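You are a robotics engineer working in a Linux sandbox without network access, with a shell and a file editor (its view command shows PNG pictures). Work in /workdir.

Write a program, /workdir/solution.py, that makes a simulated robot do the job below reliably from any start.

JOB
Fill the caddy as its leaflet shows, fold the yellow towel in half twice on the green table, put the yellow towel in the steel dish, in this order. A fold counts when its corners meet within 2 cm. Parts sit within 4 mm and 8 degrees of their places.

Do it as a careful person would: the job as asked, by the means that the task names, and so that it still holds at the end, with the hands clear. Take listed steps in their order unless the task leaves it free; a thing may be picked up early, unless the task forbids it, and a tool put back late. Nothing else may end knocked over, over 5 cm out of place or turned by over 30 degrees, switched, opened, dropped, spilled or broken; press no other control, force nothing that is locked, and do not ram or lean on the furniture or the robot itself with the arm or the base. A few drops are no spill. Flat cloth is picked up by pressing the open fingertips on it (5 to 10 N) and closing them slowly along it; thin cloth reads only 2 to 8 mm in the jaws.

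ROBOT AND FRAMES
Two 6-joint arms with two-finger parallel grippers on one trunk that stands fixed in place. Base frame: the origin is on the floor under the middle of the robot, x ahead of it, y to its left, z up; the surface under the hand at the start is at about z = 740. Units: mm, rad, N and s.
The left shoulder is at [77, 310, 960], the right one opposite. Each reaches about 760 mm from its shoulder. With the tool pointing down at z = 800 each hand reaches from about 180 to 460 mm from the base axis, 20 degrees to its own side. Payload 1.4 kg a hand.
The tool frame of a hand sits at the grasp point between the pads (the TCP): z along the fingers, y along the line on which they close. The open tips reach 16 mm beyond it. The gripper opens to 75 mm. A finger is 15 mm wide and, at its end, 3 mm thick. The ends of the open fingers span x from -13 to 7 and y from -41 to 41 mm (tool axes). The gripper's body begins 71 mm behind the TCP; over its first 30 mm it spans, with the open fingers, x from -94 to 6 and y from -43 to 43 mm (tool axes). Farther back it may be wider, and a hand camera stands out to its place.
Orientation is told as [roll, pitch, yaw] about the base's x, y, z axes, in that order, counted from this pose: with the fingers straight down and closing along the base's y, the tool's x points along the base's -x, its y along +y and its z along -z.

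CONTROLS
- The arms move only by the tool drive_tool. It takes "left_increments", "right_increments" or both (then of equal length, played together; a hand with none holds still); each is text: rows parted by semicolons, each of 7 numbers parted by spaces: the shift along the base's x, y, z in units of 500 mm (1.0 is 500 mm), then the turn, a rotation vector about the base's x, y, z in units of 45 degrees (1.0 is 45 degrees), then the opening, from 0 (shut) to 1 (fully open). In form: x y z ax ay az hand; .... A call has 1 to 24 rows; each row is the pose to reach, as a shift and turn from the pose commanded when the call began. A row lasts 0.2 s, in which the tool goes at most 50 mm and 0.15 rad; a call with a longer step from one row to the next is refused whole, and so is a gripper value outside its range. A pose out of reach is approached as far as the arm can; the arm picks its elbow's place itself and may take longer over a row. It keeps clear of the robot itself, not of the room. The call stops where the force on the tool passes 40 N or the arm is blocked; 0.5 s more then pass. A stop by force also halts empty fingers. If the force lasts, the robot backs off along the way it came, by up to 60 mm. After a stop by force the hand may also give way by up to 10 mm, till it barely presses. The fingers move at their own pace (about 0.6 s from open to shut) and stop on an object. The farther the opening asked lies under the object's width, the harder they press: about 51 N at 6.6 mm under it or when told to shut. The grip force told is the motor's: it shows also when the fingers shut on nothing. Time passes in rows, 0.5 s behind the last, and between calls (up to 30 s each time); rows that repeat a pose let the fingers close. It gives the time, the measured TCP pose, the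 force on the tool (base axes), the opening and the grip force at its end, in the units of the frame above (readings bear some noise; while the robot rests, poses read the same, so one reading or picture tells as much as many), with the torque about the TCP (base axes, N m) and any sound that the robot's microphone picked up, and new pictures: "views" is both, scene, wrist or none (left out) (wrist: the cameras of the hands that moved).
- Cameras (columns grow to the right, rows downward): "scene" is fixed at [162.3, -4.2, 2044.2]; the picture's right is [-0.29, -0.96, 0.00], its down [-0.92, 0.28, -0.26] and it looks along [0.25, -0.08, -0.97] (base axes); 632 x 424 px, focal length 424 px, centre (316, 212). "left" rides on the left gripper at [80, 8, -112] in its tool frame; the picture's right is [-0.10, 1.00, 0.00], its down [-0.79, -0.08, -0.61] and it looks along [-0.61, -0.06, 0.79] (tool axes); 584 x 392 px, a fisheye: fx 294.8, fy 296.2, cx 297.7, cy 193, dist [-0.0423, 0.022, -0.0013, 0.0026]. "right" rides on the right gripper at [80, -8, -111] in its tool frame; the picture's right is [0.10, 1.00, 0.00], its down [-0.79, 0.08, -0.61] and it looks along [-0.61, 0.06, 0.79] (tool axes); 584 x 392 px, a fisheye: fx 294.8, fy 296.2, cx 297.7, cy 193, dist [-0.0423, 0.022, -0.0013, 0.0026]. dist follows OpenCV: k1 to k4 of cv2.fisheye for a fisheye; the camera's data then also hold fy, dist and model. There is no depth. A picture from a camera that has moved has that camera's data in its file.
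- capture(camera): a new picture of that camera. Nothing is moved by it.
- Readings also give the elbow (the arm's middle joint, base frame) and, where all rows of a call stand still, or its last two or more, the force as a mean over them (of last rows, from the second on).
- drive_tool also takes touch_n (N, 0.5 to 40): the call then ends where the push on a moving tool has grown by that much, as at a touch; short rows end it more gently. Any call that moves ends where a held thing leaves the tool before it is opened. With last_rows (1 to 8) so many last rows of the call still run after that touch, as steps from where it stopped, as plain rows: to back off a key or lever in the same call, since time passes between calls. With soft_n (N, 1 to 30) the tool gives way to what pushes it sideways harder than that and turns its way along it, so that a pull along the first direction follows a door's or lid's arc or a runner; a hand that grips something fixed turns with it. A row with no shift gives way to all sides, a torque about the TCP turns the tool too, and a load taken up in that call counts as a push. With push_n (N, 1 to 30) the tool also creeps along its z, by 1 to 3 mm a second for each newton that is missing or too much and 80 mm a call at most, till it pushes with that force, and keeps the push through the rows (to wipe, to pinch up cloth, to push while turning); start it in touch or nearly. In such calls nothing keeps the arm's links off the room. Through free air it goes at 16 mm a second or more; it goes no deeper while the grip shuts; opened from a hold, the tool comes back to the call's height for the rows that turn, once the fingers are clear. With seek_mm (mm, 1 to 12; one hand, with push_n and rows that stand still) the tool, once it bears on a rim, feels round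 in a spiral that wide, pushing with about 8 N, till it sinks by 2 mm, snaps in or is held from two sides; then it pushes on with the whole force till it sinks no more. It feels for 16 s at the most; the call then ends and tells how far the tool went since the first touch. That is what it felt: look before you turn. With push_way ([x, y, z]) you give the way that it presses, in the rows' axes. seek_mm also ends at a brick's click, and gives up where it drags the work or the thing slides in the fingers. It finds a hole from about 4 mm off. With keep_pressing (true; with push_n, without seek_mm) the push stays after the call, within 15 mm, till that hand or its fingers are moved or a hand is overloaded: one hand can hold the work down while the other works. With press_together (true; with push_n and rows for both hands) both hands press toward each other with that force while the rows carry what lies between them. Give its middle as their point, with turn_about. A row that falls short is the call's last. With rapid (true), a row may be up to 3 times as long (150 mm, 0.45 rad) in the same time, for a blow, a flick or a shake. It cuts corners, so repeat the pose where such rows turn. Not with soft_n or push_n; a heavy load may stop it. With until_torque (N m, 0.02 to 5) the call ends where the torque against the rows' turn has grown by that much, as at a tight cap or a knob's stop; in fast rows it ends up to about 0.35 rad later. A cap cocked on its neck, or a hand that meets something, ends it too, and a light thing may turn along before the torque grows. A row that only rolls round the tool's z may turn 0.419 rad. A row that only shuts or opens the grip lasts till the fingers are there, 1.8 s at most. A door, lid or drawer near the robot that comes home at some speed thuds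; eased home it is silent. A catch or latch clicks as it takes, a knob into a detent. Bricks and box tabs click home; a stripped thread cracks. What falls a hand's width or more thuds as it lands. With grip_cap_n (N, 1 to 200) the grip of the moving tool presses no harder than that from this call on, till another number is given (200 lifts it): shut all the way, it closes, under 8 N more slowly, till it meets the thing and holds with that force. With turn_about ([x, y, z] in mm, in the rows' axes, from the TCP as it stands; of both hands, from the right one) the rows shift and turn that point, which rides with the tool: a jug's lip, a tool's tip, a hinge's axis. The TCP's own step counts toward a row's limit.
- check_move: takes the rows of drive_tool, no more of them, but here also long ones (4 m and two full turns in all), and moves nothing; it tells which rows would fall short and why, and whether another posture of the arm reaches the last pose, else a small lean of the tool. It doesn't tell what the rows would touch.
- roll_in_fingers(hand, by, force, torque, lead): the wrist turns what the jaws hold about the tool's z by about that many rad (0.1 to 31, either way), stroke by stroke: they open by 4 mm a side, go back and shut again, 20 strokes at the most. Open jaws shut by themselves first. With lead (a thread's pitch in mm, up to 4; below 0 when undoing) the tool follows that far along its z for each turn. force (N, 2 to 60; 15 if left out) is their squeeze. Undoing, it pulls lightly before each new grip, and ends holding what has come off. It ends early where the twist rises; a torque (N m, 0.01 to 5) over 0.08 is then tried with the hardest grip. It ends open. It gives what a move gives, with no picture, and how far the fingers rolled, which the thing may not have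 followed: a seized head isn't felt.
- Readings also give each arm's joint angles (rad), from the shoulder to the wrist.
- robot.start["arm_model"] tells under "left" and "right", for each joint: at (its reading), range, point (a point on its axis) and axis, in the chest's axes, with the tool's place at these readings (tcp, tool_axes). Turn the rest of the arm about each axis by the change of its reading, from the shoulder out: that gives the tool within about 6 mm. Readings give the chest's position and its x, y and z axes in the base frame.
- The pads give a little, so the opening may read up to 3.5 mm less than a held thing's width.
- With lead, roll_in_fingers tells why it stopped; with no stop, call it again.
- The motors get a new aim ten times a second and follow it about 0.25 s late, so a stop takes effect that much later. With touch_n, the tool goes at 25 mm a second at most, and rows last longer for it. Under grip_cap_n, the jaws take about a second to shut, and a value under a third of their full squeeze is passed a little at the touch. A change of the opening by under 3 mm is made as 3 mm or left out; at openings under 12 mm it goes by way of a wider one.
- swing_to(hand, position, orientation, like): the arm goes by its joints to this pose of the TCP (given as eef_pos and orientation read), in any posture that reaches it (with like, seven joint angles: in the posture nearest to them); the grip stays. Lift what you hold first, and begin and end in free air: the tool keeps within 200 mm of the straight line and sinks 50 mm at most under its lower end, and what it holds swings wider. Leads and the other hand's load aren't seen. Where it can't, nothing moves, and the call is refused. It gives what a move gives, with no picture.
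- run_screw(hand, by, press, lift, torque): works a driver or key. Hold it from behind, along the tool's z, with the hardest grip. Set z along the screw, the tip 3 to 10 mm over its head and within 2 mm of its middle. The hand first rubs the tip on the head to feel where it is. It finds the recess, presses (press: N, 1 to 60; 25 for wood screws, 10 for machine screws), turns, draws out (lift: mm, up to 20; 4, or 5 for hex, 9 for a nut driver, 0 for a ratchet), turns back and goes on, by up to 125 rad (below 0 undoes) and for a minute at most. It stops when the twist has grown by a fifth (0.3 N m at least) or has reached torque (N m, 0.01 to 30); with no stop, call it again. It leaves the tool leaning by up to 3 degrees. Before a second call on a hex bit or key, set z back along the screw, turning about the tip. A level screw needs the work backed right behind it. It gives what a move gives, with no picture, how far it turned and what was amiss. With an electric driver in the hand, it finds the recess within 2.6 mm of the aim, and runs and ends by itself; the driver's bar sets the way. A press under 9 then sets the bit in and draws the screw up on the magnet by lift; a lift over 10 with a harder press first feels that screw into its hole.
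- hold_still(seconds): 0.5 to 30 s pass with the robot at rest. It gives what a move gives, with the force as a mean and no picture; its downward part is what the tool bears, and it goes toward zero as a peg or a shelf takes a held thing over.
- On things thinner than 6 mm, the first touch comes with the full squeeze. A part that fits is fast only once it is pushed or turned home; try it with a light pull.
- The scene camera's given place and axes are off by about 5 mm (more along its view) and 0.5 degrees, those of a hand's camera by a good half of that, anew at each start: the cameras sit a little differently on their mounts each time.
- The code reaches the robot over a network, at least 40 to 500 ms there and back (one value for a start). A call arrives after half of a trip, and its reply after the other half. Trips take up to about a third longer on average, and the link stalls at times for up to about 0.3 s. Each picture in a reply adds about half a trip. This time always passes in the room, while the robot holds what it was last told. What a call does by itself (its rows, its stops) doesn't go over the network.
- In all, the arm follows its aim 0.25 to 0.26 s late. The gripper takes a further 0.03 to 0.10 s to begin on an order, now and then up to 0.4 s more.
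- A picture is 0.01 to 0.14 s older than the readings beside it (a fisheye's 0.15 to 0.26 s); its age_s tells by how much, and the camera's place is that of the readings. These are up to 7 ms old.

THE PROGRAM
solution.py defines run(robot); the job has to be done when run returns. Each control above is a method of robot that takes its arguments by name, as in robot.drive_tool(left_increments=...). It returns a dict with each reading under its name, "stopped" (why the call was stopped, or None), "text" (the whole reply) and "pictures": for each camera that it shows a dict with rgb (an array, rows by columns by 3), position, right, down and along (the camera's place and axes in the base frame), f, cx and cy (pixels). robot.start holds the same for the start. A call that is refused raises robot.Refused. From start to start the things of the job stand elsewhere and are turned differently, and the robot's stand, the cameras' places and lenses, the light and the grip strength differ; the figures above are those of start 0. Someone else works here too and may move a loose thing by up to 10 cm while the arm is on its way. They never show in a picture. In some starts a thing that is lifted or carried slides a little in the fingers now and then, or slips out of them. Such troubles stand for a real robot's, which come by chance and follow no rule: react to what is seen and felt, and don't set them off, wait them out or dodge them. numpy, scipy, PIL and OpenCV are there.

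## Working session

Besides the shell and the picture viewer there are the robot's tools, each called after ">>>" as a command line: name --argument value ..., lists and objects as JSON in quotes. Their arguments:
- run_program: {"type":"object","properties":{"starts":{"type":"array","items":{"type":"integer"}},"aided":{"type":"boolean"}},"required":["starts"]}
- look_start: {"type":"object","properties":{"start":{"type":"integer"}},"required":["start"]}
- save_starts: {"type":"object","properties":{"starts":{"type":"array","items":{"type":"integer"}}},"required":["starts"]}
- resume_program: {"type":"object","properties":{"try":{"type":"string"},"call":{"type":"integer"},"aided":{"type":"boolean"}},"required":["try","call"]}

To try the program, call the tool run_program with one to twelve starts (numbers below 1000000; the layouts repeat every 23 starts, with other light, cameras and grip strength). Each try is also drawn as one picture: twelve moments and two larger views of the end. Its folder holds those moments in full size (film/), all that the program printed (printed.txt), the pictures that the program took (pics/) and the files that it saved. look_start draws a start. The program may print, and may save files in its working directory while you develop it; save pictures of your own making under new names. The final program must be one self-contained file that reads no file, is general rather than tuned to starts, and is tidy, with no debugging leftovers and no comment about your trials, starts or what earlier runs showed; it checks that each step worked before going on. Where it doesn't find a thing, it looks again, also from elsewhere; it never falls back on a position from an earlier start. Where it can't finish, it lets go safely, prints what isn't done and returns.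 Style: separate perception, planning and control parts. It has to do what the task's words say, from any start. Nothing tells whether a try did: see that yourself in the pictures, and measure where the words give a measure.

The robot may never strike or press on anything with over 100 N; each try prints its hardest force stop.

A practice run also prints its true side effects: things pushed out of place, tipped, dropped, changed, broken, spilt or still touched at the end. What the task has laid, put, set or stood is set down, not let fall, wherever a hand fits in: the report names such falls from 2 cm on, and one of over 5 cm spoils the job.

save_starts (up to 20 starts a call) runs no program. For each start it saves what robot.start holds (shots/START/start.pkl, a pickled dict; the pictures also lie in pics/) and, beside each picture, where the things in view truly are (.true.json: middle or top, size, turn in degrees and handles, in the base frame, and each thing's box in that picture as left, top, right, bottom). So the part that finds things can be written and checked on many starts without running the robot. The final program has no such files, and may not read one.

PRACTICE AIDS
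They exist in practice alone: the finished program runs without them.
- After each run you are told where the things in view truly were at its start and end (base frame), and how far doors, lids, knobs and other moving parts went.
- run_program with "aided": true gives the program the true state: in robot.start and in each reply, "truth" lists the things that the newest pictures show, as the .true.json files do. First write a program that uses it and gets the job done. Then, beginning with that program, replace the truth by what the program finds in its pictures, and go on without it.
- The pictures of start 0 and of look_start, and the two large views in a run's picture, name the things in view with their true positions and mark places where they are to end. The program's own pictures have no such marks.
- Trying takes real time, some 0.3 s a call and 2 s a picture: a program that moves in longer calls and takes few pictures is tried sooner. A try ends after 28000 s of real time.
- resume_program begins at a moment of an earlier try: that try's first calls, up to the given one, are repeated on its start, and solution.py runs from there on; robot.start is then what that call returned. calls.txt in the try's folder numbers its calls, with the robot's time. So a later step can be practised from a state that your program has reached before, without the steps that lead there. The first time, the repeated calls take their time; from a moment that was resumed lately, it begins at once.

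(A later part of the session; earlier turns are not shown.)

```bash
cd /workdir; sed -n 1,420p src/i_towel.py
```

```text
from h_caddy import *  # build: drop

# ======================================================================================
# Control: taking and leaving cloth
# ======================================================================================


class Hold:
    """Cloth in a hand: the opening that gathered it, and toward which finger (1 or -1 along y) its edge lies."""

    def __init__(self, opening, edge, pinch=None):
        self.opening, self.edge, self.pinch = opening, edge, pinch


class ClothHands:
    """The ways in which the hands take cloth and leave it."""

    def __init__(self, operator):
        self.operator, self.rig, self.scene, self.space = operator, operator.rig, operator.scene, operator.space
        self.planner = ClothPlanner(self.space)
        self.holds = {}

    def map_towel(self, middle, size=150.0, cell=2.0, z=CLOTH_Z):
        """Look at the towel from above till all of its outline is well seen."""
        self.operator.park("left")
        towel = TowelMap(middle, 225.0 * cell, cell, z)
        points = Grid(np.subtract(middle[:2], size), np.add(middle[:2], size), size).points(z).reshape(-1, 3)
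        for _ in range(4):
            view = self.operator.view("right", points, (300.0, 360.0, 420.0), towel.eyes)
            towel.add(view, self.scene.hidden("towel", "dish"))
            if not towel.area:
                self.scene.lost.add("towel")
                raise Trouble("the towel is not where it was")
            points = towel.doubtful(0.12)[::3]
            if len(points) < 2:
                break
            points = points + 25.0 * line_of_sight(towel.middle, points)[0]
        self.scene.things["towel"] = Heap(towel)
        return towel

    def sight(self, side, point, reach, under=0, z=CLOTH_Z):
        """The corner near the point as the hand's own camera shows it now, in the arm's terms; or None."""
        view = self.operator.look(side)
        patch = TowelMap(point, 130.0, 1.0, z)
        patch.add(view, self.scene.hidden("towel"))
        seen = patch.corner_near(point, reach)
        return seen and (seen.uppermost(view, under) if under else seen).placed(view.slack)

    def sight_edge(self, side, frame):
        """The frame, shifted onto the cloth's edge as the hand's own camera shows it now, in the arm's terms."""
        view = self.operator.look(side)
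        patch = TowelMap(frame.p, 130.0, 1.0, CLOTH_Z + LAYER)
        patch.add(view, self.scene.hidden("towel"))
        edge = patch.edge_near(frame)
        note('edge', side, edge and edge.p - frame.p)
        if edge is None:
            raise Trouble("the towel's edge is not where it was")
        return view.slack @ edge

    def hover(self, side, pose, opening):
        """Bring the hand to where its camera shows the cloth that it is to touch at this pose."""
        self.operator.note_arms()
        above = self.planner.sighting(side, pose, opening)
        if above is None:
            raise Trouble(f"the {side} hand cannot get at the towel")
        self.operator.go(side, above, opening, ignore=("towel",))

    def press(self, poses, force):
        """Bring the fingertips down to these poses from just above, and press them on the cloth."""
        rig = self.rig
        above = {side: pose.shifted(8.0 * UP) for side, pose in poses.items()}
        rig.follow({side: [pose] for side, pose in above.items()}, step=25.0)
        rig.settle(above, 1.0, 2)
        rig.nudge({side: rig.arms[side].give(pose, -force * UP, pose.to_world(FINGER_TIP * UP)) - 8.0 * np.eye(6)[2]
                   for side, pose in poses.items()}, step=10.0, rest=2)

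    def wipe(self, openings, still):
        """Bring the fingers to these openings slowly; one (1 or -1 along y; 0 for neither) stays where it is."""
        arms = self.rig.arms
        changes = {side: opening - arms[side].width for side, opening in openings.items()}
        shares = np.linspace(0.0, 1.0, 2 + round(max(map(abs, changes.values())) / 7.0))[1:]
        shifts = {side: -still[side] * changes[side] / 2 * unit(at_height(self.rig.hand(side).R[:, 1], 0.0))
                  for side in openings}
        done = self.rig.drive({side: [arms[side].aim.shifted(share * shifts[side]) for share in shares] for side in openings},
                              {side: list(arms[side].width + shares * changes[side]) for side in openings})
        if not done:
            self.rig.grip(openings, 2)
        return shifts

    def gather(self, side, pose, hold, force, least, most=FULL_OPENING):
        """Shut the open fingertips on the cloth, toward the inner one, and lift it a little; tells whether they hold enough."""
        self.press({side: pose}, force)
        shift = self.wipe({side: 0.0}, {side: -0.9 * hold.edge})[side]
        self.rig.move(side, pose.shifted(0.6 * shift + 18.0 * UP), step=12.0)
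        self.holds[side] = hold
        note('pinch', side, hold.opening, force, 'tilt', tilt_of(pose) * 57, 'width', self.rig.arms[side].width)
        if not least <= self.rig.arms[side].width <= most:
            self.leave({side: pose.shifted(0.6 * shift)})
        return side in self.holds

    def aim_at(self, pinch, reach):
        """Look at the corner from close by, and give the pinch of it as it is seen and the hand's pose; or None.

        A pinch from the top needs no more than the map, if the corner does not show well from there.
        """
        self.operator.note_arms()
        rough = self.planner.beside(pinch)
        if rough is None:
            return None
        self.hover(pinch.side, rough[1], pinch.opening)
        seen = self.sight(pinch.side, pinch.corner.point, reach, pinch.corner.under, pinch.rim)
        note('sight', pinch.side, seen and (seen.point - pinch.corner.point, round(seen.flaw, 1)))
        exact = seen and seen.inward @ pinch.corner.inward > 0.8 and self.planner.beside(pinch.anew(seen, pinch.grasps))
        return exact or (rough if pinch.grasp.out < 0.0 else None)

    def take_corner(self, pinch, reach=35.0):
        """Pinch the corner, by one grasp after the other until the fingers hold the layers that they are to."""
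        side, grasps = pinch.side, pinch.grasps
        for k, grasp in enumerate(grasps):
            aim = self.aim_at(pinch.anew(pinch.corner, grasps[k:]), reach)
            if aim is not None:
                pinch, pose = aim
                hold = Hold(grasp.opening, -np.sign(pose.R[:, 1] @ pinch.across), pinch)
                if self.gather(side, pose, hold, grasp.force, grasp.least, SINGLE_RIDGE if pinch.corner.under == 1 else FULL_OPENING):
                    return
        raise Trouble(f"the {side} hand does not get hold of the towel's corner")

    def scoop(self, scoop):
        """Shut the leaning hand on the cloth's edge."""
        side, rig, shares = scoop.side, self.rig, np.linspace(0.0, 1.0, 9)[1:]
        for deeper in (0.0, 5.0):
            self.hover(side, scoop.pose, scoop.OPENING)
            pose = scoop.pose.shifted(self.sight_edge(side, scoop.edge).p - scoop.edge.p - 0.4 * deeper * UP)
            rig.move(side, pose.shifted(8.0 * (UP - scoop.edge.R[:, 0])), pose, step=20.0)
            rig.settle({side: pose}, 1.0, 2)
            slide = scoop.slide + deeper * scoop.edge.R[:, 0]
            if not rig.drive({side: [rig.arms[side].aim.shifted(share * slide) for share in shares]},
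                             {side: list(scoop.OPENING * (1.0 - shares))}):
                rig.grip({side: 0.0}, 2)
            note('scoop', side, rig.arms[side].width)
            if rig.arms[side].width > 1.0:
                self.holds[side] = Hold(scoop.OPENING, 0.0)
                return
            self.slip_off(side, -scoop.edge.R[:, 0])
        raise Trouble(f"the {side} hand does not get hold of the towel's edge")

    def slip_off(self, side, away):
        """Open the leaning hand in the air and draw it back from the cloth."""
        self.holds.pop(side, None)
        self.rig.grip({side: 36.0}, 3)
        hand = self.rig.hand(side)
        self.rig.move(side, hand.shifted(-40.0 * hand.R[:, 2]), hand.shifted(60.0 * (away - hand.R[:, 2])), step=25.0)

    def back_out(self, side, away):
        """Open the leaning hand over the cloth, keeping its lower finger up, and draw it out from under what it held."""
        arm, hand = self.rig.arms[side], self.rig.hand(side)
        upward = np.sign(hand.R[2, 1]) * hand.R[:, 1]
        steps = ((12.0, 0.0), (18.0, 0.0), (24.0, 0.0), (30.0, 3.0), (36.0, 10.0), (40.0, 22.0), (40.0, 38.0), (40.0, 55.0))
        self.holds.pop(side)
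        self.rig.drive({side: [arm.aim.shifted(max(width - 22.0, 0.0) / 2 * upward + back * (away + UP / 4)) for width, back in steps]},
                       {side: [width for width, _ in steps]})
        self.operator.rise(side, 70.0)

    def check_holds(self):
        if any(self.rig.arms[side].width < 1.0 for side in self.holds):
            raise Trouble("the towel has slipped out of the fingers")

    def lift_off(self, poses):
        self.rig.follow({side: [self.space.lifted(side, pose, pose.p[2] + rise) or pose for rise in (10.0, 45.0)]
                         for side, pose in poses.items()}, step=15.0)

    def leave(self, poses, force=3.0):
        """Set the held cloth down, and wipe what the fingers have gathered flat again toward its edge."""
        self.press(poses, force)
        holds = {side: self.holds.pop(side) for side in poses}
        shifts = self.wipe({side: min(hold.opening + 12.0, FULL_OPENING) for side, hold in holds.items()},
                           {side: -hold.edge for side, hold in holds.items()})
        self.lift_off({side: pose.shifted(shifts[side]) for side, pose in poses.items()})

    def let_go(self):
        """Lower whatever cloth the hands still hold onto the table, open them and go up."""
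        downs = {}
        for side in self.holds:
            hand = self.rig.hand(side)
            poses = (self.planner.hand_at(side, at_height(hand.p + shift, CLOTH_Z + 15.0), bearing(-hand.R[:, 0]), lean=True)
                     for shift in (0.3 * (hand.p[2] - CLOTH_Z - 40.0) * heading(0.0), np.zeros(3)))
            downs[side] = next((pose for pose in poses if self.planner.free(side, pose, 50.0)), hand)
        self.holds = {}
        if downs:
            self.rig.follow({side: [pose] for side, pose in downs.items()}, step=25.0)
            self.rig.grip({side: 50.0 for side in downs}, 3)
        for side in SIDES:
            if self.rig.hand(side).p[2] < TABLE_Z + 110.0:
                self.operator.rise(side, 60.0)

    def drag(self, drag):
        """Take a corner and draw it along; it is left at the end, unless the other hand is to take its partner."""
        side = drag.pinch.side
        self.operator.park(other(side))
        self.take_corner(drag.pinch)
        self.rig.move(side, *drag.way[:-1], drag.way[-1].shifted(12.0 * UP), step=28.0)
        self.check_holds()
        if drag.partner is None:
            self.leave({side: drag.way[-1]})

    def haul(self, haul):
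        """Take the heap by its middle and slide it along the table."""
        side = haul.side
        self.operator.park(other(side))
        self.hover(side, haul.first, 60.0)
        if not self.gather(side, haul.first, Hold(60.0, 0.0), 8.0, 1.0):
            raise Trouble(f"the {side} hand does not get hold of the towel")
        self.rig.move(side, haul.last.shifted(15.0 * UP), haul.last.shifted(6.0 * UP), step=22.0)
        self.holds.pop(side)
        self.rig.grip({side: 55.0}, 3)
        self.operator.rise(side, 70.0)


# ======================================================================================
# Control: spreading, folding and stowing the towel
# ======================================================================================
ROUNDS = 80
# After so many seconds with the towel, a fold is no longer opened to be made anew; and after so many it is given up.
PATIENCE, LIMIT = 1500.0, 2200.0
# The corners of a fold are to look no farther apart than this; a picture makes their gap a little wider than it is.
# If they look farther apart than that, on the table and in the dish, the uppermost is tucked toward the others.
MEETING, SNUG = 20.5, (13.0, 17.0)


def line_between(corners):
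    """The frame on the line from the "right" to the "left" corner, with y that way, and the hem's span along it."""
    across = at_height(corners["left"] - corners["right"], 0.0)
    span = min(np.linalg.norm(across), TOWEL_WIDTH + 3.0)
    height = (corners["left"][2] + corners["right"][2]) / 2
    return Pose(at_height(corners["right"] + span / 2 * unit(across), height), rot_z(bearing(across) - math.pi / 2)), span


class TowelWork(ClothHands):
    """Spreads the towel, folds it twice and lays it in the dish."""

    def __init__(self, operator):
        super().__init__(operator)
        self.tried, self.left_at, self.drags = [], None, 0
        self.folds, self.yaw, self.slides, self.stowed = 0, 0.0, 0, False
        self.skew, self.refolds, self.setbacks = SKEW, 0, 0
        self.gaps, self.shifts, self.began = [], 0, 0.0

    def spread(self, towel):
        """Make one move toward holding a short hem in both hands; tells whether they now do."""
        for move in filter(None, self.planner.spreading_moves(towel, self.left_at, self.drags)):
            kind = (type(move), getattr(move, "partner", None) is None)
            if not any(kind == before and np.linalg.norm(move.point - point) < 15.0 for before, point in self.tried):
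                break
        else:
            self.tried = []
            raise Trouble("no corner of the towel can be taken")
        self.tried = self.tried[-3:] + [(kind, move.point)]
        self.log_move(move)
        if isinstance(move, Haul):
            self.haul(move)
        elif isinstance(move, Pair):
            self.take_pair(move)
        else:
            self.drags += 1
            self.drag(move)
            self.left_at = at_height(move.way[-1].to_world(TIP_REACH * UP), CLOTH_Z)
            if move.partner is not None:
                self.take_partner(other(move.pinch.side), move.partner)
        return len(self.holds) == 2

    def take_partner(self, side, expected):
        """Find the other end of the hem that one hand holds, and take it with this one; or else any likely corner."""
        held, patch = self.rig.hand(other(side)).p, TowelMap(expected, 260.0, 2.0)
        points = Grid(expected[:2] - 70.0, expected[:2] + 70.0, 70.0).points(CLOTH_Z).reshape(-1, 3)
        for _ in range(2):
            patch.add(self.operator.view(side, points, (260.0, 320.0, 380.0), patch.eyes), self.scene.hidden("towel", "dish"))
            partner = patch.hem_end(held, INWARD_HEM[side])
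            self.log_map(patch, 'partner', expected, partner and (partner.point, round(partner.flaw, 1)))
            if partner is not None:
                break
        self.operator.note_arms()
        if partner is not None and self.planner.beside(hem_pinch(side, partner)):
            return self.take_corner(hem_pinch(side, partner))
        for corner in [partner] if partner else [corner for corner in patch.corners() if corner.doubt < 0.0]:
            for _, _, pinch, stance in self.planner.rough_holds(side, corner, OUTWARD[side] * (corner.point - held)):
                if self.planner.beside(pinch):
                    self.take_corner(pinch)
                    self.holds[side].pinch = stance
                    return
        raise Trouble("the hem's other corner does not lie free")

    def take_pair(self, pair):
        self.operator.park("left")
        for side in SIDES[::-1]:
            self.take_corner(pair.pinches[side])
            self.holds[side].pinch = pair.stances[side]

    def pinches(self):
        return {side: self.holds[side].pinch for side in SIDES}

    def hem_hands(self, line, span, *stop):
        return self.planner.hem_hands(self.pinches(), line, span, *stop)

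    def carry_hem(self, line, span, way, step=25.0, rest=1):
        """Carry the held side through these places (ahead, height), counted from a line on the table."""
        self.carry([self.hem_hands(line, span, *stop) for stop in way], step, rest)

    def carry(self, stops, step, rest=1):
        if None in stops:
            raise Trouble("the hands cannot carry the towel there")
        if not self.rig.follow({side: [stop[side] for stop in stops] for side in SIDES}, step=step, rest=rest):
            raise Trouble("the hands were stopped with the towel")
        self.check_holds()

    def lift(self, site):
        """Lift the held hem off the table where it lies, and bring it over the site."""
        line = line_between({side: at_height(self.rig.hand(side).p, CLOTH_Z) for side in SIDES})[0]
        self.drags, self.left_at = 0, None
        for share in (0.3, 0.6, 1.0) if self.rig.hand("right").p[2] < TABLE_Z + 150.0 else ():
            stop = (0.0, 0.6 * share * TOWEL_LENGTH)
            if share == 1.0 or self.hem_hands(line.toward(site, share), TOWEL_WIDTH, *stop):
                self.carry_hem(line.toward(site, share), TOWEL_WIDTH, [stop], 30.0, 0)

    def draw_taut(self, site):
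        """Draw the hands apart till the hanging towel holds them back; gives the span of its held side."""
        span = TOWEL_WIDTH
        for wanted in ((TOWEL_WIDTH + TOWEL_LENGTH) / 2, TOWEL_LENGTH):
            hands = self.hem_hands(site, wanted, *HANG)
            if hands is None:
                break
            self.carry([hands], 14.0, 2)
            tips = [hands[side].to_world(TIP_REACH * UP) - self.rig.hand(side).to_world(TIP_REACH * UP) for side in SIDES]
            lack = (tips[0] - tips[1]) @ site.R[:, 1]
            span = max(wanted - max(lack - 8.0, 0.0), TOWEL_WIDTH)
            note('taut', wanted, lack)
            if lack > 22.0:
                break
        return span

    def hang(self, site, shake, span=TOWEL_WIDTH):
        self.carry_hem(site, span, [HANG], 35.0, 6)
        if shake:
            beats = [site.R @ beat for beat in [(30.0, 0.0, 0.0), (-20.0, 0.0, -55.0)] * 4 + [(0.0, 0.0, 0.0)] * 6]
            self.rig.drive({side: [self.rig.arms[side].aim.shifted(beat) for beat in beats] for side in SIDES}, rapid=True)
        self.log('hang')

    def lay_out(self):
        """Lay the hanging towel out away from the robot, which leaves its other hem free."""
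        plan = self.planner.flat_site(self.pinches())
        if plan is None:
            raise Trouble("there is no room to lay the towel out")
        self.lift(plan[0])
        self.carry_hem(plan[0], TOWEL_WIDTH, [HANG], 35.0)
        spans = np.arange(self.draw_taut(plan[0]), TOWEL_WIDTH + 15.0, -25.0)
        site, span, way = first_found(self.planner.flat_site(self.pinches(), span) for span in spans) or plan
        note('lay', span, site.p, way[-1])
        self.hang(site, True, span)
        self.carry_hem(site, span, way)
        self.holds = {}
        self.rig.grip({side: 50.0 for side in SIDES}, 4)
        self.lift_off({side: self.rig.hand(side) for side in SIDES})
        self.scene.things["towel"].middle = site.to_world((way[-1][0] / 2, 0.0, 0.0))

    def lower_corners(self, line, reach, most_flaw=3.0):
        """The square corners near this line's ends, each as its own hand sees it."""
        found = {}
        for side in SIDES:
            seen = self.sight(side, line.to_world((0.0, OUTWARD[side] * TOWEL_WIDTH / 2, 0.0)), reach)
            note('lower', side, seen and (seen.point, round(seen.flaw, 1), line.R.T @ seen.inward * 10))
            if seen is not None and seen.flaw < most_flaw and seen.inward @ line.R @ unit((1.0, -OUTWARD[side], 0.0)) > 0.85:
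                found[side] = seen.point
        return found

    def bring_over(self, line, most_flaw):
        """Bring the held hem over the half that lies on the table; gives the lower corners near this line, or None."""
        self.carry_hem(line @ self.skew, TOWEL_WIDTH, OVER, 22.0, 0)
        corners = {}
        for shift in (0.0, -40.0):
            self.carry_hem(line @ self.skew, TOWEL_WIDTH, [(80.0 + shift, 55.0)], 22.0)
            corners.update(self.lower_corners(line.shifted((shift + 10.0) * line.R[:, 0]), 65.0, most_flaw))
            if len(corners) == 2:
                break
        self.log('near', False)
        if len(corners) == 2 and abs(np.linalg.norm(corners["left"] - corners["right"]) - TOWEL_WIDTH) < 12.0:
            return corners
        return None

    def lay_over(self, corners):
        """Set the held hem down on the lower corners, and see how well it meets them."""
        line, span = line_between(corners)
        self.carry_hem(line @ self.skew, span, [(STUB + 25.0, 30.0 + LAYER)], 15.0)
        corners.update(self.lower_corners(line, 15.0))
        line, span = line_between(corners)
        hands = self.hem_hands(line @ self.skew, span, STUB, 2 * LAYER - 4.0, False)
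        if hands is None:
            raise Trouble("the hands cannot set the towel down")
        self.log('before', False)
        self.leave(hands, 2.0)
        self.log('left')
        self.folds, self.yaw = 1, bearing(line.R[:, 0])
        self.scene.things["towel"].middle = line.to_world((ONCE_FOLDED[0] / 2, 0.0, 0.0))

    def fold_once(self):
        """Hang the towel by the hem that the hands hold, lay its lower half on the table and bring that hem back over it.

        If either hem is not straight, the towel is only laid out flatter.
        """
        note('widths', [(self.rig.arms[side].width, self.holds[side].pinch.exact) for side in SIDES])
        exact = all(hold.pinch.exact and self.rig.arms[side].width < SINGLE_EDGE for side, hold in self.holds.items())
        site = exact and self.planner.fold_site(self.pinches())
        if site:
            note('site', site.p, bearing(site.R[:, 0]))
            self.lift(site)
        for attempt in range(2 if site else 0):
            self.hang(site, attempt > 0)
            self.carry_hem(site, TOWEL_WIDTH, DRAPE)
            corners = self.bring_over(site, 3.0 if attempt else 1.2)
            if corners is not None:
                return self.lay_over(corners)
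        self.lay_out()
```

```bash
cd /workdir; sed -n 420,660p src/i_towel.py; cat src/x16.py src/x2.py src/dev.py src/j_job.py
```

```text
        self.lay_out()

    def gap_at(self, folded, end, layers):
        """How far the uppermost layer falls short of the others at this end of the hems, along and across them; or None."""
        frame, eyes = folded.corner_frame(-1, OUTWARD[end]), []
        points = frame.to_world([(x, y, 0.0) for x in (-20.0, 45.0) for y in (-20.0, 45.0)])
        for _ in range(2):
            view = self.operator.view("right", points, (230.0, 270.0), eyes)
            gap = shortfall(view, frame, layers)
            note('gap', end, gap, (view.camera.pose.p - frame.p).round())
            if gap is not None:
                return gap
            eyes.append(view.camera.pose.p)
        return None

    def first_fold_is_true(self, folded):
        """Whether the corners meet; if not, the next hem is aimed to make up for the miss."""
        leeway = 1.5 * self.refolds
        if not folded.fits(ONCE_FOLDED, 11.0 + leeway):
            return False
        left, right = (self.gap_at(folded, end, 2) for end in SIDES)
        if left is None or right is None:
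            return self.refolds > 0
        if max(np.linalg.norm(left) - 2.0, np.linalg.norm(right) + 2.0) < MEETING - 2.0 + leeway:
            return True
        misses = np.clip([left[0] - 2.0, right[0] - 2.0, left[1] - INNER_GAIN / 2], -10.0, 10.0) / 2
        self.skew = self.skew @ Pose((-misses[:2].mean(), misses[2], 0.0), rot_z((misses[0] - misses[1]) / TOWEL_WIDTH))
        return False

    def tuck(self, tuck, floor):
        self.hover("right", tuck.pose, tuck.opening)
        view = self.operator.look("right")
        ends = layer_ends(view, tuck.corner, floor + 1.5 * LAYER, False, 4.0, 55.0)
        note('tuck', ends, tuck.opening, tuck.stroke, tilt_of(tuck.pose))
        pose = view.slack @ tuck.pose.shifted(tuck.corner.R @ (np.zeros(3) if ends is None else ends))
        self.press({"right": pose}, 6.0)
        shift = self.wipe({"right": tuck.opening - tuck.stroke}, {"right": tuck.edge})["right"]
        self.lift_off({"right": pose.shifted(shift)})

    def neaten(self, folded):
        """Tuck the uppermost layer once more if that is called for and has helped so far; tells whether it was."""
        gap, floor = self.gap_at(folded, "right", 4), DISH_FLOOR if self.stowed else TABLE_Z
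        self.gaps.append(0.0 if gap is None else np.linalg.norm(gap))
        tries = 2 if self.gaps[-1] < MEETING else 3
        stalled = len(self.gaps) > 2 * tries or len(self.gaps) > tries and self.gaps[-1] > self.gaps[-1 - tries] - 3.0
        due = SNUG[self.stowed] < self.gaps[-1] < 40.0 and not stalled
        tuck = due and self.planner.tuck(folded.corner_frame(-1, -1), floor, gap)
        if tuck:
            self.tuck(tuck, floor)
        return bool(tuck)

    def second_fold_is_true(self, folded):
        leeway = max(self.refolds - 2.0, 0.0)
        return folded.fits(TWICE_FOLDED, 17.0 + 2.0 * leeway) and self.gaps[-1] < MEETING + leeway

    def unfold(self, folded):
        """Take the once folded towel by its upper hem, and lay it out."""
        pair = self.planner.pair([folded.corner(-1, OUTWARD[side], 1) for side in SIDES], 1.4)
        if pair is not None:
            self.take_pair(pair)
        self.folds, self.refolds = 0, self.refolds + 1
        if pair is not None:
            self.lay_out()

    def turn_back(self, folded):
        """Open the second fold again."""
        drag = self.planner.turning_back(folded, self.stowed)
        if drag is not None:
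            self.drag(drag)
            self.scene.things["towel"].middle = at_height(drag.way[-1].p + 110.0 * unit(drag.point - drag.way[-1].p), CLOTH_Z)
        self.folds, self.refolds, self.slides, self.stowed = int(drag is not None), self.refolds + 1, 0, False

    def follow_corner(self, page, reach):
        """Count the page's stops from where the staying corner now is, within `reach`; gives how far that has slid."""
        view = self.operator.look("right")
        frame = view.slack.inverse() @ page.base
        ends = layer_ends(view, frame, CLOTH_Z, False, reach / 2 - 5.0, reach + 5.0)
        note('staying', page.base.p, ends)
        if ends is None or np.linalg.norm(ends) > reach:
            return 0.0
        page.base = page.base.shifted(page.base.R @ ends)
        return np.linalg.norm(ends)

    def lay_page(self, page, stops):
        way = [page.at("right", *stop) for stop in stops]
        if None in way:
            raise Trouble("the right hand cannot lay the towel's side down")
        self.rig.move("right", *way, step=14.0)
        self.rig.settle({"right": way[-1]}, 1.5, 1)

    def fold_again(self, page):
        """Turn the left side of the once folded towel over onto its right side."""
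        across = page.base.R[:, 1]
        self.take_corner(page.pinch)
        self.log('held', False)
        self.lay_page(page, [(page.base.to_local(self.rig.hand("right").to_world(TIP_REACH * UP))[1], 22.0, 0.45)])
        self.scoop(page.scoop)
        self.log('shut', False)
        self.carry([page.both(*stop) for stop in page.RISING], 16.0)
        self.follow_corner(page, 40.0)
        self.log('top', False)
        self.carry([page.both(*stop) for stop in page.FALLING], 16.0)
        self.log('near')
        self.slip_off("left", across)
        self.lay_page(page, page.LAYING)
        slid = self.follow_corner(page, 20.0)
        self.log('laid', False)
        if slid > 4.0:
            self.lay_page(page, page.LAYING[1:])
            self.log('laid2')
        self.back_out("right", -across)
        self.log('out')
        self.folds, self.yaw, self.gaps = 2, bearing(page.base.R[:, 0]), []
        self.scene.things["towel"].middle = page.result().frame.p

    def find_dish(self):
        dish = self.scene.things["dish"].pose
        points = dish.to_world([(x, y, 15.0) for x in (-160.0, 0.0, 160.0) for y in (-130.0, 0.0, 130.0)])
        views = []
        for _ in range(2):
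            views.append(self.operator.view("right", points, (330.0, 380.0, 430.0), [view.camera.pose.p for view in views]))
        found = search_dish(views, self.scene.calibration)
        note('dish', dish.p, found and found.pose.p)
        if found is None:
            raise Trouble("the dish is not where it was")
        self.scene.things["dish"] = found

    def take_spine(self, pinch):
        """Pinch all layers of the twice folded towel by the middle of its spine."""
        for grasp in pinch.grasps:
            pinch = pinch.anew(pinch.corner, [grasp])
            pose, middle = self.planner.pinch_hand(pinch), pinch.corner.point + pinch.inset * pinch.corner.ahead
            if pose is None:
                break
            self.hover("right", pose, grasp.opening)
            pose = pose.shifted(self.sight_edge("right", Pose(middle, rot_z(bearing(pinch.corner.behind)))).p - middle)
            if self.gather("right", pose, Hold(grasp.opening, -np.sign(pose.R[:, 1] @ pinch.across)), grasp.force, 5.5):
                return
        raise Trouble("the right hand does not get hold of all the layers")

    def stow(self, folded):
        """Slide the twice folded towel over the rim into the dish, or as far toward it as one hold allows."""
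        if not self.slides:
            self.find_dish()
        slide, rig = self.planner.stowing(folded) or self.planner.stowing(folded, 3), self.rig
        if slide is None:
            raise Trouble("the right hand cannot bring the towel to the dish")
        note('stow', slide.pinch.sense, slide.complete, [round(tilt_of(pose), 2) for pose in slide.way[::3]])
        self.take_spine(slide.pinch)
        self.log('pinched')
        last = slide.way[-1]
        self.yaw, self.scene.things["towel"].middle = bearing(slide.result.frame.R[:, 0]), slide.result.frame.p
        rig.move("right", *slide.way, step=15.0)
        self.slides, self.stowed, self.gaps, self.shifts = self.slides + 1, slide.complete, [], 0
        self.holds["right"].edge = 0.0
        self.leave({"right": last.shifted((-4.0 if slide.complete else 6.0 - SLIDE_HEIGHT) * UP)})

    def find_towel(self):
        if "towel" in self.scene.lost or "towel" not in self.scene.things:
            self.scene.lost.discard("towel")
            self.operator.survey()
        if "towel" not in self.scene.things:
            raise Trouble("the towel cannot be found")
        size, cell = (100.0, 1.5) if self.folds else (150.0, 2.0)
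        return self.map_towel(self.scene.things["towel"].middle, size, cell, DISH_FLOOR + LAYER if self.stowed else CLOTH_Z)

    def overhang(self, folded):
        """How far the stack reaches beyond the dish's outline."""
        corners = self.scene.things["dish"].pose.to_local([corner.point for corner in folded.corners()])
        return np.max(np.abs(corners[:, :2]) - DISH_HALF[:2])

    def centre(self, folded):
        """Slide the stack off the dish's wall if it lies against that; tells whether it did."""
        haul = self.stowed and self.shifts < 3 and self.overhang(folded) > 1.0 and self.planner.centring(folded)
        if haul:
            note('centre', haul.first.p, haul.last.p, self.overhang(folded))
            self.shifts += 1
            self.operator.go("right", haul.first.shifted(40.0 * UP), FULL_OPENING, ignore=("towel",))
            self.press({"right": haul.first}, 5.0)
            self.rig.nudge({"right": haul.first.twist_to(haul.last)}, 8.0, 2)
            self.lift_off({"right": self.rig.hand("right")})
        return bool(haul)

    def see_to_stack(self, folded):
        """Take the next step with the twice folded towel; tells whether none is left."""
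        if self.setbacks >= 3 and not self.stowed:
            self.turn_back(folded)
        elif self.setbacks >= 3 or not (self.centre(folded) or self.neaten(folded)):
            sound = not self.gaps or self.second_fold_is_true(folded)
            if not (sound and (not self.stowed or self.overhang(folded) < 10.0) or self.is_late()):
                self.turn_back(folded)
            elif self.stowed:
                return True
            else:
                self.stow(folded)
        return False

    def is_late(self, seconds=PATIENCE):
        return self.rig.reply["t"] > self.began + seconds

    def advance(self):
        """Look at the towel and take the next step, or a step back if it lies badly; tells whether none is left."""
        towel = self.find_towel()
        folded = towel.rectangle(self.yaw) if self.folds else None
        self.log_map(towel, 'rect' if folded else 'hems', self.folds, folded and (folded.frame.p, round(bearing(folded.frame.R[:, 0]), 2), folded.size, round(folded.stray)))
        if self.folds == 2 and folded.fits(TWICE_FOLDED, 55.0) and self.setbacks < 5:
            if self.see_to_stack(folded):
                return True
        elif self.folds and folded.fits(ONCE_FOLDED, 70.0) and self.setbacks < 5:
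            page, self.folds = Page(self.planner, folded), 1
            if self.setbacks < 3 and page.is_feasible() and (self.is_late() or self.first_fold_is_true(folded)):
                self.fold_again(page)
            else:
                self.unfold(folded)
        else:
            self.folds, self.slides, self.stowed = 0, 0, False
            if self.spread(towel):
                self.fold_once()
        self.setbacks = 0
        return False

    def finish(self):
        """Fold the towel twice and lay it in the dish."""
        self.began = self.rig.reply["t"]
        for _ in range(ROUNDS):
            if self.is_late(LIMIT) and not self.folds:
                break
            try:
                if self.advance():
                    return
            except Trouble as trouble:
                note('TROUBLE', trouble)
                print(f"Trying again: {trouble}.")
                self.setbacks += 1
                self.let_go()
        raise Trouble("the towel does not come right")
"""dev-only: stow with logs"""
from x2 import *
import e_cloth, i_towel
def measure(T):
    M=T.find_towel(); f=M.rectangle(T.yaw); T.log_map(M,'rect',f.frame.p,f.size,f.stray); return f
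def stow(T,f,film=True):
    T.find_dish(); slide=T.planner.stowing(f); rig=T.rig; T.take_spine(slide.pinch); T.log('pinched')
    T.yaw, T.scene.things["towel"].middle = bearing(slide.result.frame.R[:, 0]), slide.result.frame.p
    n=len(slide.way)-len(e_cloth.ENTRY); cuts=[0,n//2,n+1,n+2,n+4,n+6,len(slide.way)] if film else [0,len(slide.way)]
    for a,b in zip(cuts,cuts[1:]):
        rig.move('right',*slide.way[a:b],step=15.)
        if film: T.log('stop %d/%d'%(b-n,n))
    T.slides,T.stowed,T.gaps,T.shifts=1,True,[],0; T.holds['right'].edge=0.
    T.leave({'right':slide.way[-1].shifted(-4*UP)}); T.log('left')
def stow2(T,f,end=152.):
    e_cloth.ENTRY=e_cloth.ENTRY[:-1]+((end,14.,0.),)
    T.gap_at(f,'right',4); T.find_dish(); slide=T.planner.stowing(f); rig=T.rig; T.take_spine(slide.pinch); T.log('pinched')
    T.yaw, T.scene.things["towel"].middle = bearing(slide.result.frame.R[:, 0]), slide.result.frame.p
    rig.move('right',*slide.way,step=15.); T.log('in')
    T.slides,T.stowed,T.gaps,T.shifts=1,True,[],0; T.holds['right'].edge=0.
    T.leave({'right':slide.way[-1].shifted(-4*UP)}); T.log('left')
def midtuck(T,f,x,force=6.,stroke=None):
    gap=T.gap_at(f,'right',4); fr=f.corner_frame(-1,-1)
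    t=T.planner.tuck(fr,DISH_FLOOR,np.array([0.,gap[1]])); t.pose=t.pose.shifted((x-18)*fr.R[:,0]); t.stroke=stroke or t.stroke
    T.tuck(t,DISH_FLOOR); T.log('tucked')
"""dev-only: towel experiments"""
from j_job import *
import j_job
from x1 import ticket,save,resume,tow
import dev,pickle,os,traceback
def top(op,M,tag):
    c=np.array(op.rig.robot.truth['yellow towel']['own_corners']); n=op.rig.robot.n
    im=np.nan_to_num(M.rgb).clip(0,255).astype(np.uint8)[::-1,::-1,::-1].copy(); px=lambda q:(int(M.grid.shape[1]-1-M.grid.cells(q)[1]),int(M.grid.shape[0]-1-M.grid.cells(q)[0]))
    for i,q in enumerate(c): cv2.circle(im,px(q),1,(0,0,255),-1); cv2.putText(im,str(i),(px(q)[0]+(-12,4,4,-12)[i],px(q)[1]+(12,-3,12,-3)[i]),0,.35,(0,0,255),1)
    for q in M.corners()[:5] if tag!='rect' else (): cv2.putText(im,'%.1f'%q.flaw,(px(q.point-30*q.inward)[0]-10,px(q.point-30*q.inward)[1]+4),0,.4,(255,255,255),1)
    o=px(M.middle) if M.area else (130,130); o=np.clip(o,130,M.grid.shape[0]-130); cv2.imwrite(f'top_{n:03d}_{tag}.png',im[o[1]-130:o[1]+130,o[0]-130:o[0]+130]); pickle.dump((M.grid,M.rgb,M.quality,M.bare,c),open(f'map_{n:03d}.pkl','wb'))
def stack(c,yaw=0.):
    """corner offsets in a frame of this yaw, lowest first"""
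    c=np.array(c); i=lambda v:str(np.round(v).astype(int).tolist()).replace(' ',''); R=rot_z(-yaw)
    if distance.pdist(c[:,:2]).max()<120:
        k=np.argsort(c[:,2]); c=c[k]; return 'four '+''.join(map(str,k))+i(c[0])+' '+' '.join(i(R@(q-c[0])) for q in c[1:])+' max %.0f'%distance.pdist(c[:,:2]).max()
    out=[]
    for pair in sorted(((0,1),(2,3)),key=lambda p:-(R@c[p[0]])[1]):
        a,b=sorted(c[list(pair)],key=lambda q:q[2]); out.append(i(a)+i(R@(b-a)))
    return 'pairs '+' '.join(out)
CAP=[560]
class Capped(Exception): pass
class Dev(TowelWork):
    yaw=0.; slides=0; setbacks=0; eyes=('right',); gaps=(); shifts=0; began=0.
    def corners(s): return s.rig.robot.truth['yellow towel']['own_corners']
    def st(s): return stack(s.corners(),s.yaw)
    def log(s,tag,shoot=True):
        if shoot:
            for k in s.eyes: s.rig.picture(k)
        t=s.rig.robot.truth['yellow towel']
        note(tag,s.st(),'' if t['call']==s.rig.robot.n else 'OLD','tips',*[s.rig.hand(k).to_world(19*UP).round() for k in s.holds],*(['dish',next((np.round(v[:2]) for k,v in s.rig.robot.truth['steel dish'].items() if k in('centre','top','top_centre')),list(s.rig.robot.truth['steel dish']))] if s.folds==2 else []))
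    def log_map(s,M,tag,*more):
        top(s.operator,M,tag); note(tag,s.st() if tag=='rect' else np.array(s.corners()).astype(int)[:,:2].tolist(),*more)
    def log_move(s,m):
        I=lambda p:np.round(p[:2]).astype(int).tolist(); c=np.array(s.corners()); who=lambda q:(lambda d:'%s/%.1f'%(d.argmin() if d.min()<25 else '-',q.doubt))(np.linalg.norm((c-q.point)[:,:2],axis=1))
        if isinstance(m,Haul): note('MOVE haul',m.side,I(m.first.p),I(m.last.p))
        elif isinstance(m,Pair): note('MOVE pair',*[(who(p.corner),I(p.corner.point)) for p in m.pinches.values()])
        else: note('MOVE','drag' if m.partner is None else 'tug',m.pinch.side,m.pinch.hem,who(m.pinch.corner),I(m.pinch.corner.point),I(m.way[-1].p),m.partner)
    def turn_back(s,f): note('MOVE back'); super().turn_back(f)
    def unfold(s,f): note('MOVE unfold'); super().unfold(f)
    def lift(s,site): s.yaw=bearing(site.R[:,0]); super().lift(site)
    def advance(s):
        if s.rig.robot.n>CAP[0]+(60 if s.folds==2 else 0) and not s.stowed: raise Capped()
        save(s.operator,'r%03d'%s.rig.robot.n,s); print('round',s.rig.robot.n,s.folds,s.st() if s.folds else '')
        return super().advance()
    def fold_again(s,page):
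        super().fold_again(page); note('==',s.st())
def wedge(op):
    pose=op.scene.things['leaflet'].pose; slope=unit((LEAFLET_HEIGHT,0.,LEAFLET_HALF[0]))
    op.scene.things['leaflet']=Block(pose,[slope,slope*(-1,1,1),(0,1,0),(0,-1,0),UP],[LEAFLET_HALF[0]*slope[0]]*2+[LEAFLET_HALF[1]]*2+[LEAFLET_HEIGHT])
def guard(T,f):
    try: f()
    except Trouble as e: print('TROUBLE',e,T.rig.robot.n,T.st()); note('TROUBLE',e)
class DevCaddy(CaddyWork):
    def fill(s):
        try: super().fill()
        except Trouble as e:
            print('CADDY FAILED',e); note('CADDY FAILED',e); save(s.operator,'failed')
            for side,load in s.operator.loads.items():
                if load: s.set_down(side,load.name)
        save(s.operator,'caddy')
def main(robot):
    j_job.TowelWork=Dev; j_job.CaddyWork=DevCaddy; robot=dev.Recorder(robot)
    try: j_job.run(robot)
    except Capped: print('CAPPED')
    except Exception: print(traceback.format_exc()[-900:]); note(traceback.format_exc())
    print(robot.n,stack(robot.truth['yellow towel']['own_corners']))
"""Development-only helpers (recording)."""
import pickle, cv2, numpy as np, time
class Recorder:
    def __init__(self, robot):
        self._r = robot; self.Refused = robot.Refused; self.start = robot.start; self.n = 0
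        self.f = open('log.pkl', 'wb'); self._save('start', {}, robot.start); self.last = robot.start; self.truth = {}
        self._truth(robot.start); REC[0] = self
    def _truth(self, r):
        t = r.get('truth')
        if t:
            for th in (t['things'] if isinstance(t, dict) else t):
                self.truth[th['name']] = dict(th, call=self.n)
    def _save(self, name, kw, r):
        r = dict(r); r['pictures'] = {c: dict(p, rgb=cv2.imencode('.png', p['rgb'])[1]) for c, p in r.get('pictures', {}).items()}
        pickle.dump((self.n, name, kw, r), self.f); self.f.flush()
    def __getattr__(self, name):
        fn = getattr(self._r, name)
        def call(**kw):
            self.n += 1
            r = fn(**kw); self._save(name, kw, r); self._truth(r); self.last = r
            return r
        return call
def load(path, decode=True):
    out = []
    with open(path, 'rb') as f:
        while True:
            try: n, name, kw, r = pickle.load(f)
            except (EOFError, pickle.UnpicklingError): break
            if decode:
                for p in r['pictures'].values(): p['rgb'] = cv2.imdecode(p['rgb'], 1)
            out.append((n, name, kw, r))
    return out
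REC=[None]
def note(*a):
    np.set_printoptions(precision=1,suppress=True,linewidth=170)
    with open('dbg.txt','a') as f: print(REC[0].n if REC[0] else '',*[round(float(x),2) if isinstance(x,(float,np.floating)) else x for x in a],file=f)
from i_towel import *  # build: drop

# ======================================================================================
# The job
# ======================================================================================


class Job:
    def __init__(self, robot):
        self.operator = Operator(robot)
        self.caddy, self.towel = CaddyWork(self.operator), TowelWork(self.operator)

    def look_round(self):
        for _ in STATION_SHIFTS:
            self.operator.survey()
            missing = {"caddy", "dish", "towel"} - set(self.operator.scene.things)
            if not missing:
                return
        raise Trouble(f"the {' and the '.join(sorted(missing))} cannot be found")

    def do(self):
        self.look_round()
        self.caddy.fill()
        berth = self.towel.planner.caddy_berth()
        if self.operator.calibration.caddy.p[1] < berth:
            self.caddy.slide_to(berth)
        self.towel.finish()

    def clear_hands(self):
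        """Put down whatever the hands hold and take them out of the way."""
        steps = [functools.partial(self.caddy.set_down, side, load.name) for side, load in self.operator.loads.items() if load]
        for step in (*steps, self.towel.let_go, *(functools.partial(self.operator.park, side) for side in SIDES)):
            try:
                step()
            except Trouble as trouble:
                print(f"While clearing the hands, {trouble}.")

    def undone(self):
        steps = [f"put the {name} in the caddy" for name in SEATS if name not in self.operator.scene.seated]
        steps += ["fold the towel once", "fold the towel a second time"][self.towel.folds:]
        return steps + ["put the towel in the dish"] * (not self.towel.stowed)


def run(robot):
    job = Job(robot)
    try:
        job.do()
    except Trouble as trouble:
        print(f"Giving up: {trouble}.")
    job.clear_hands()
    print(f"Not done: {', '.join(job.undone())}." if job.undone() else "Done.")
```

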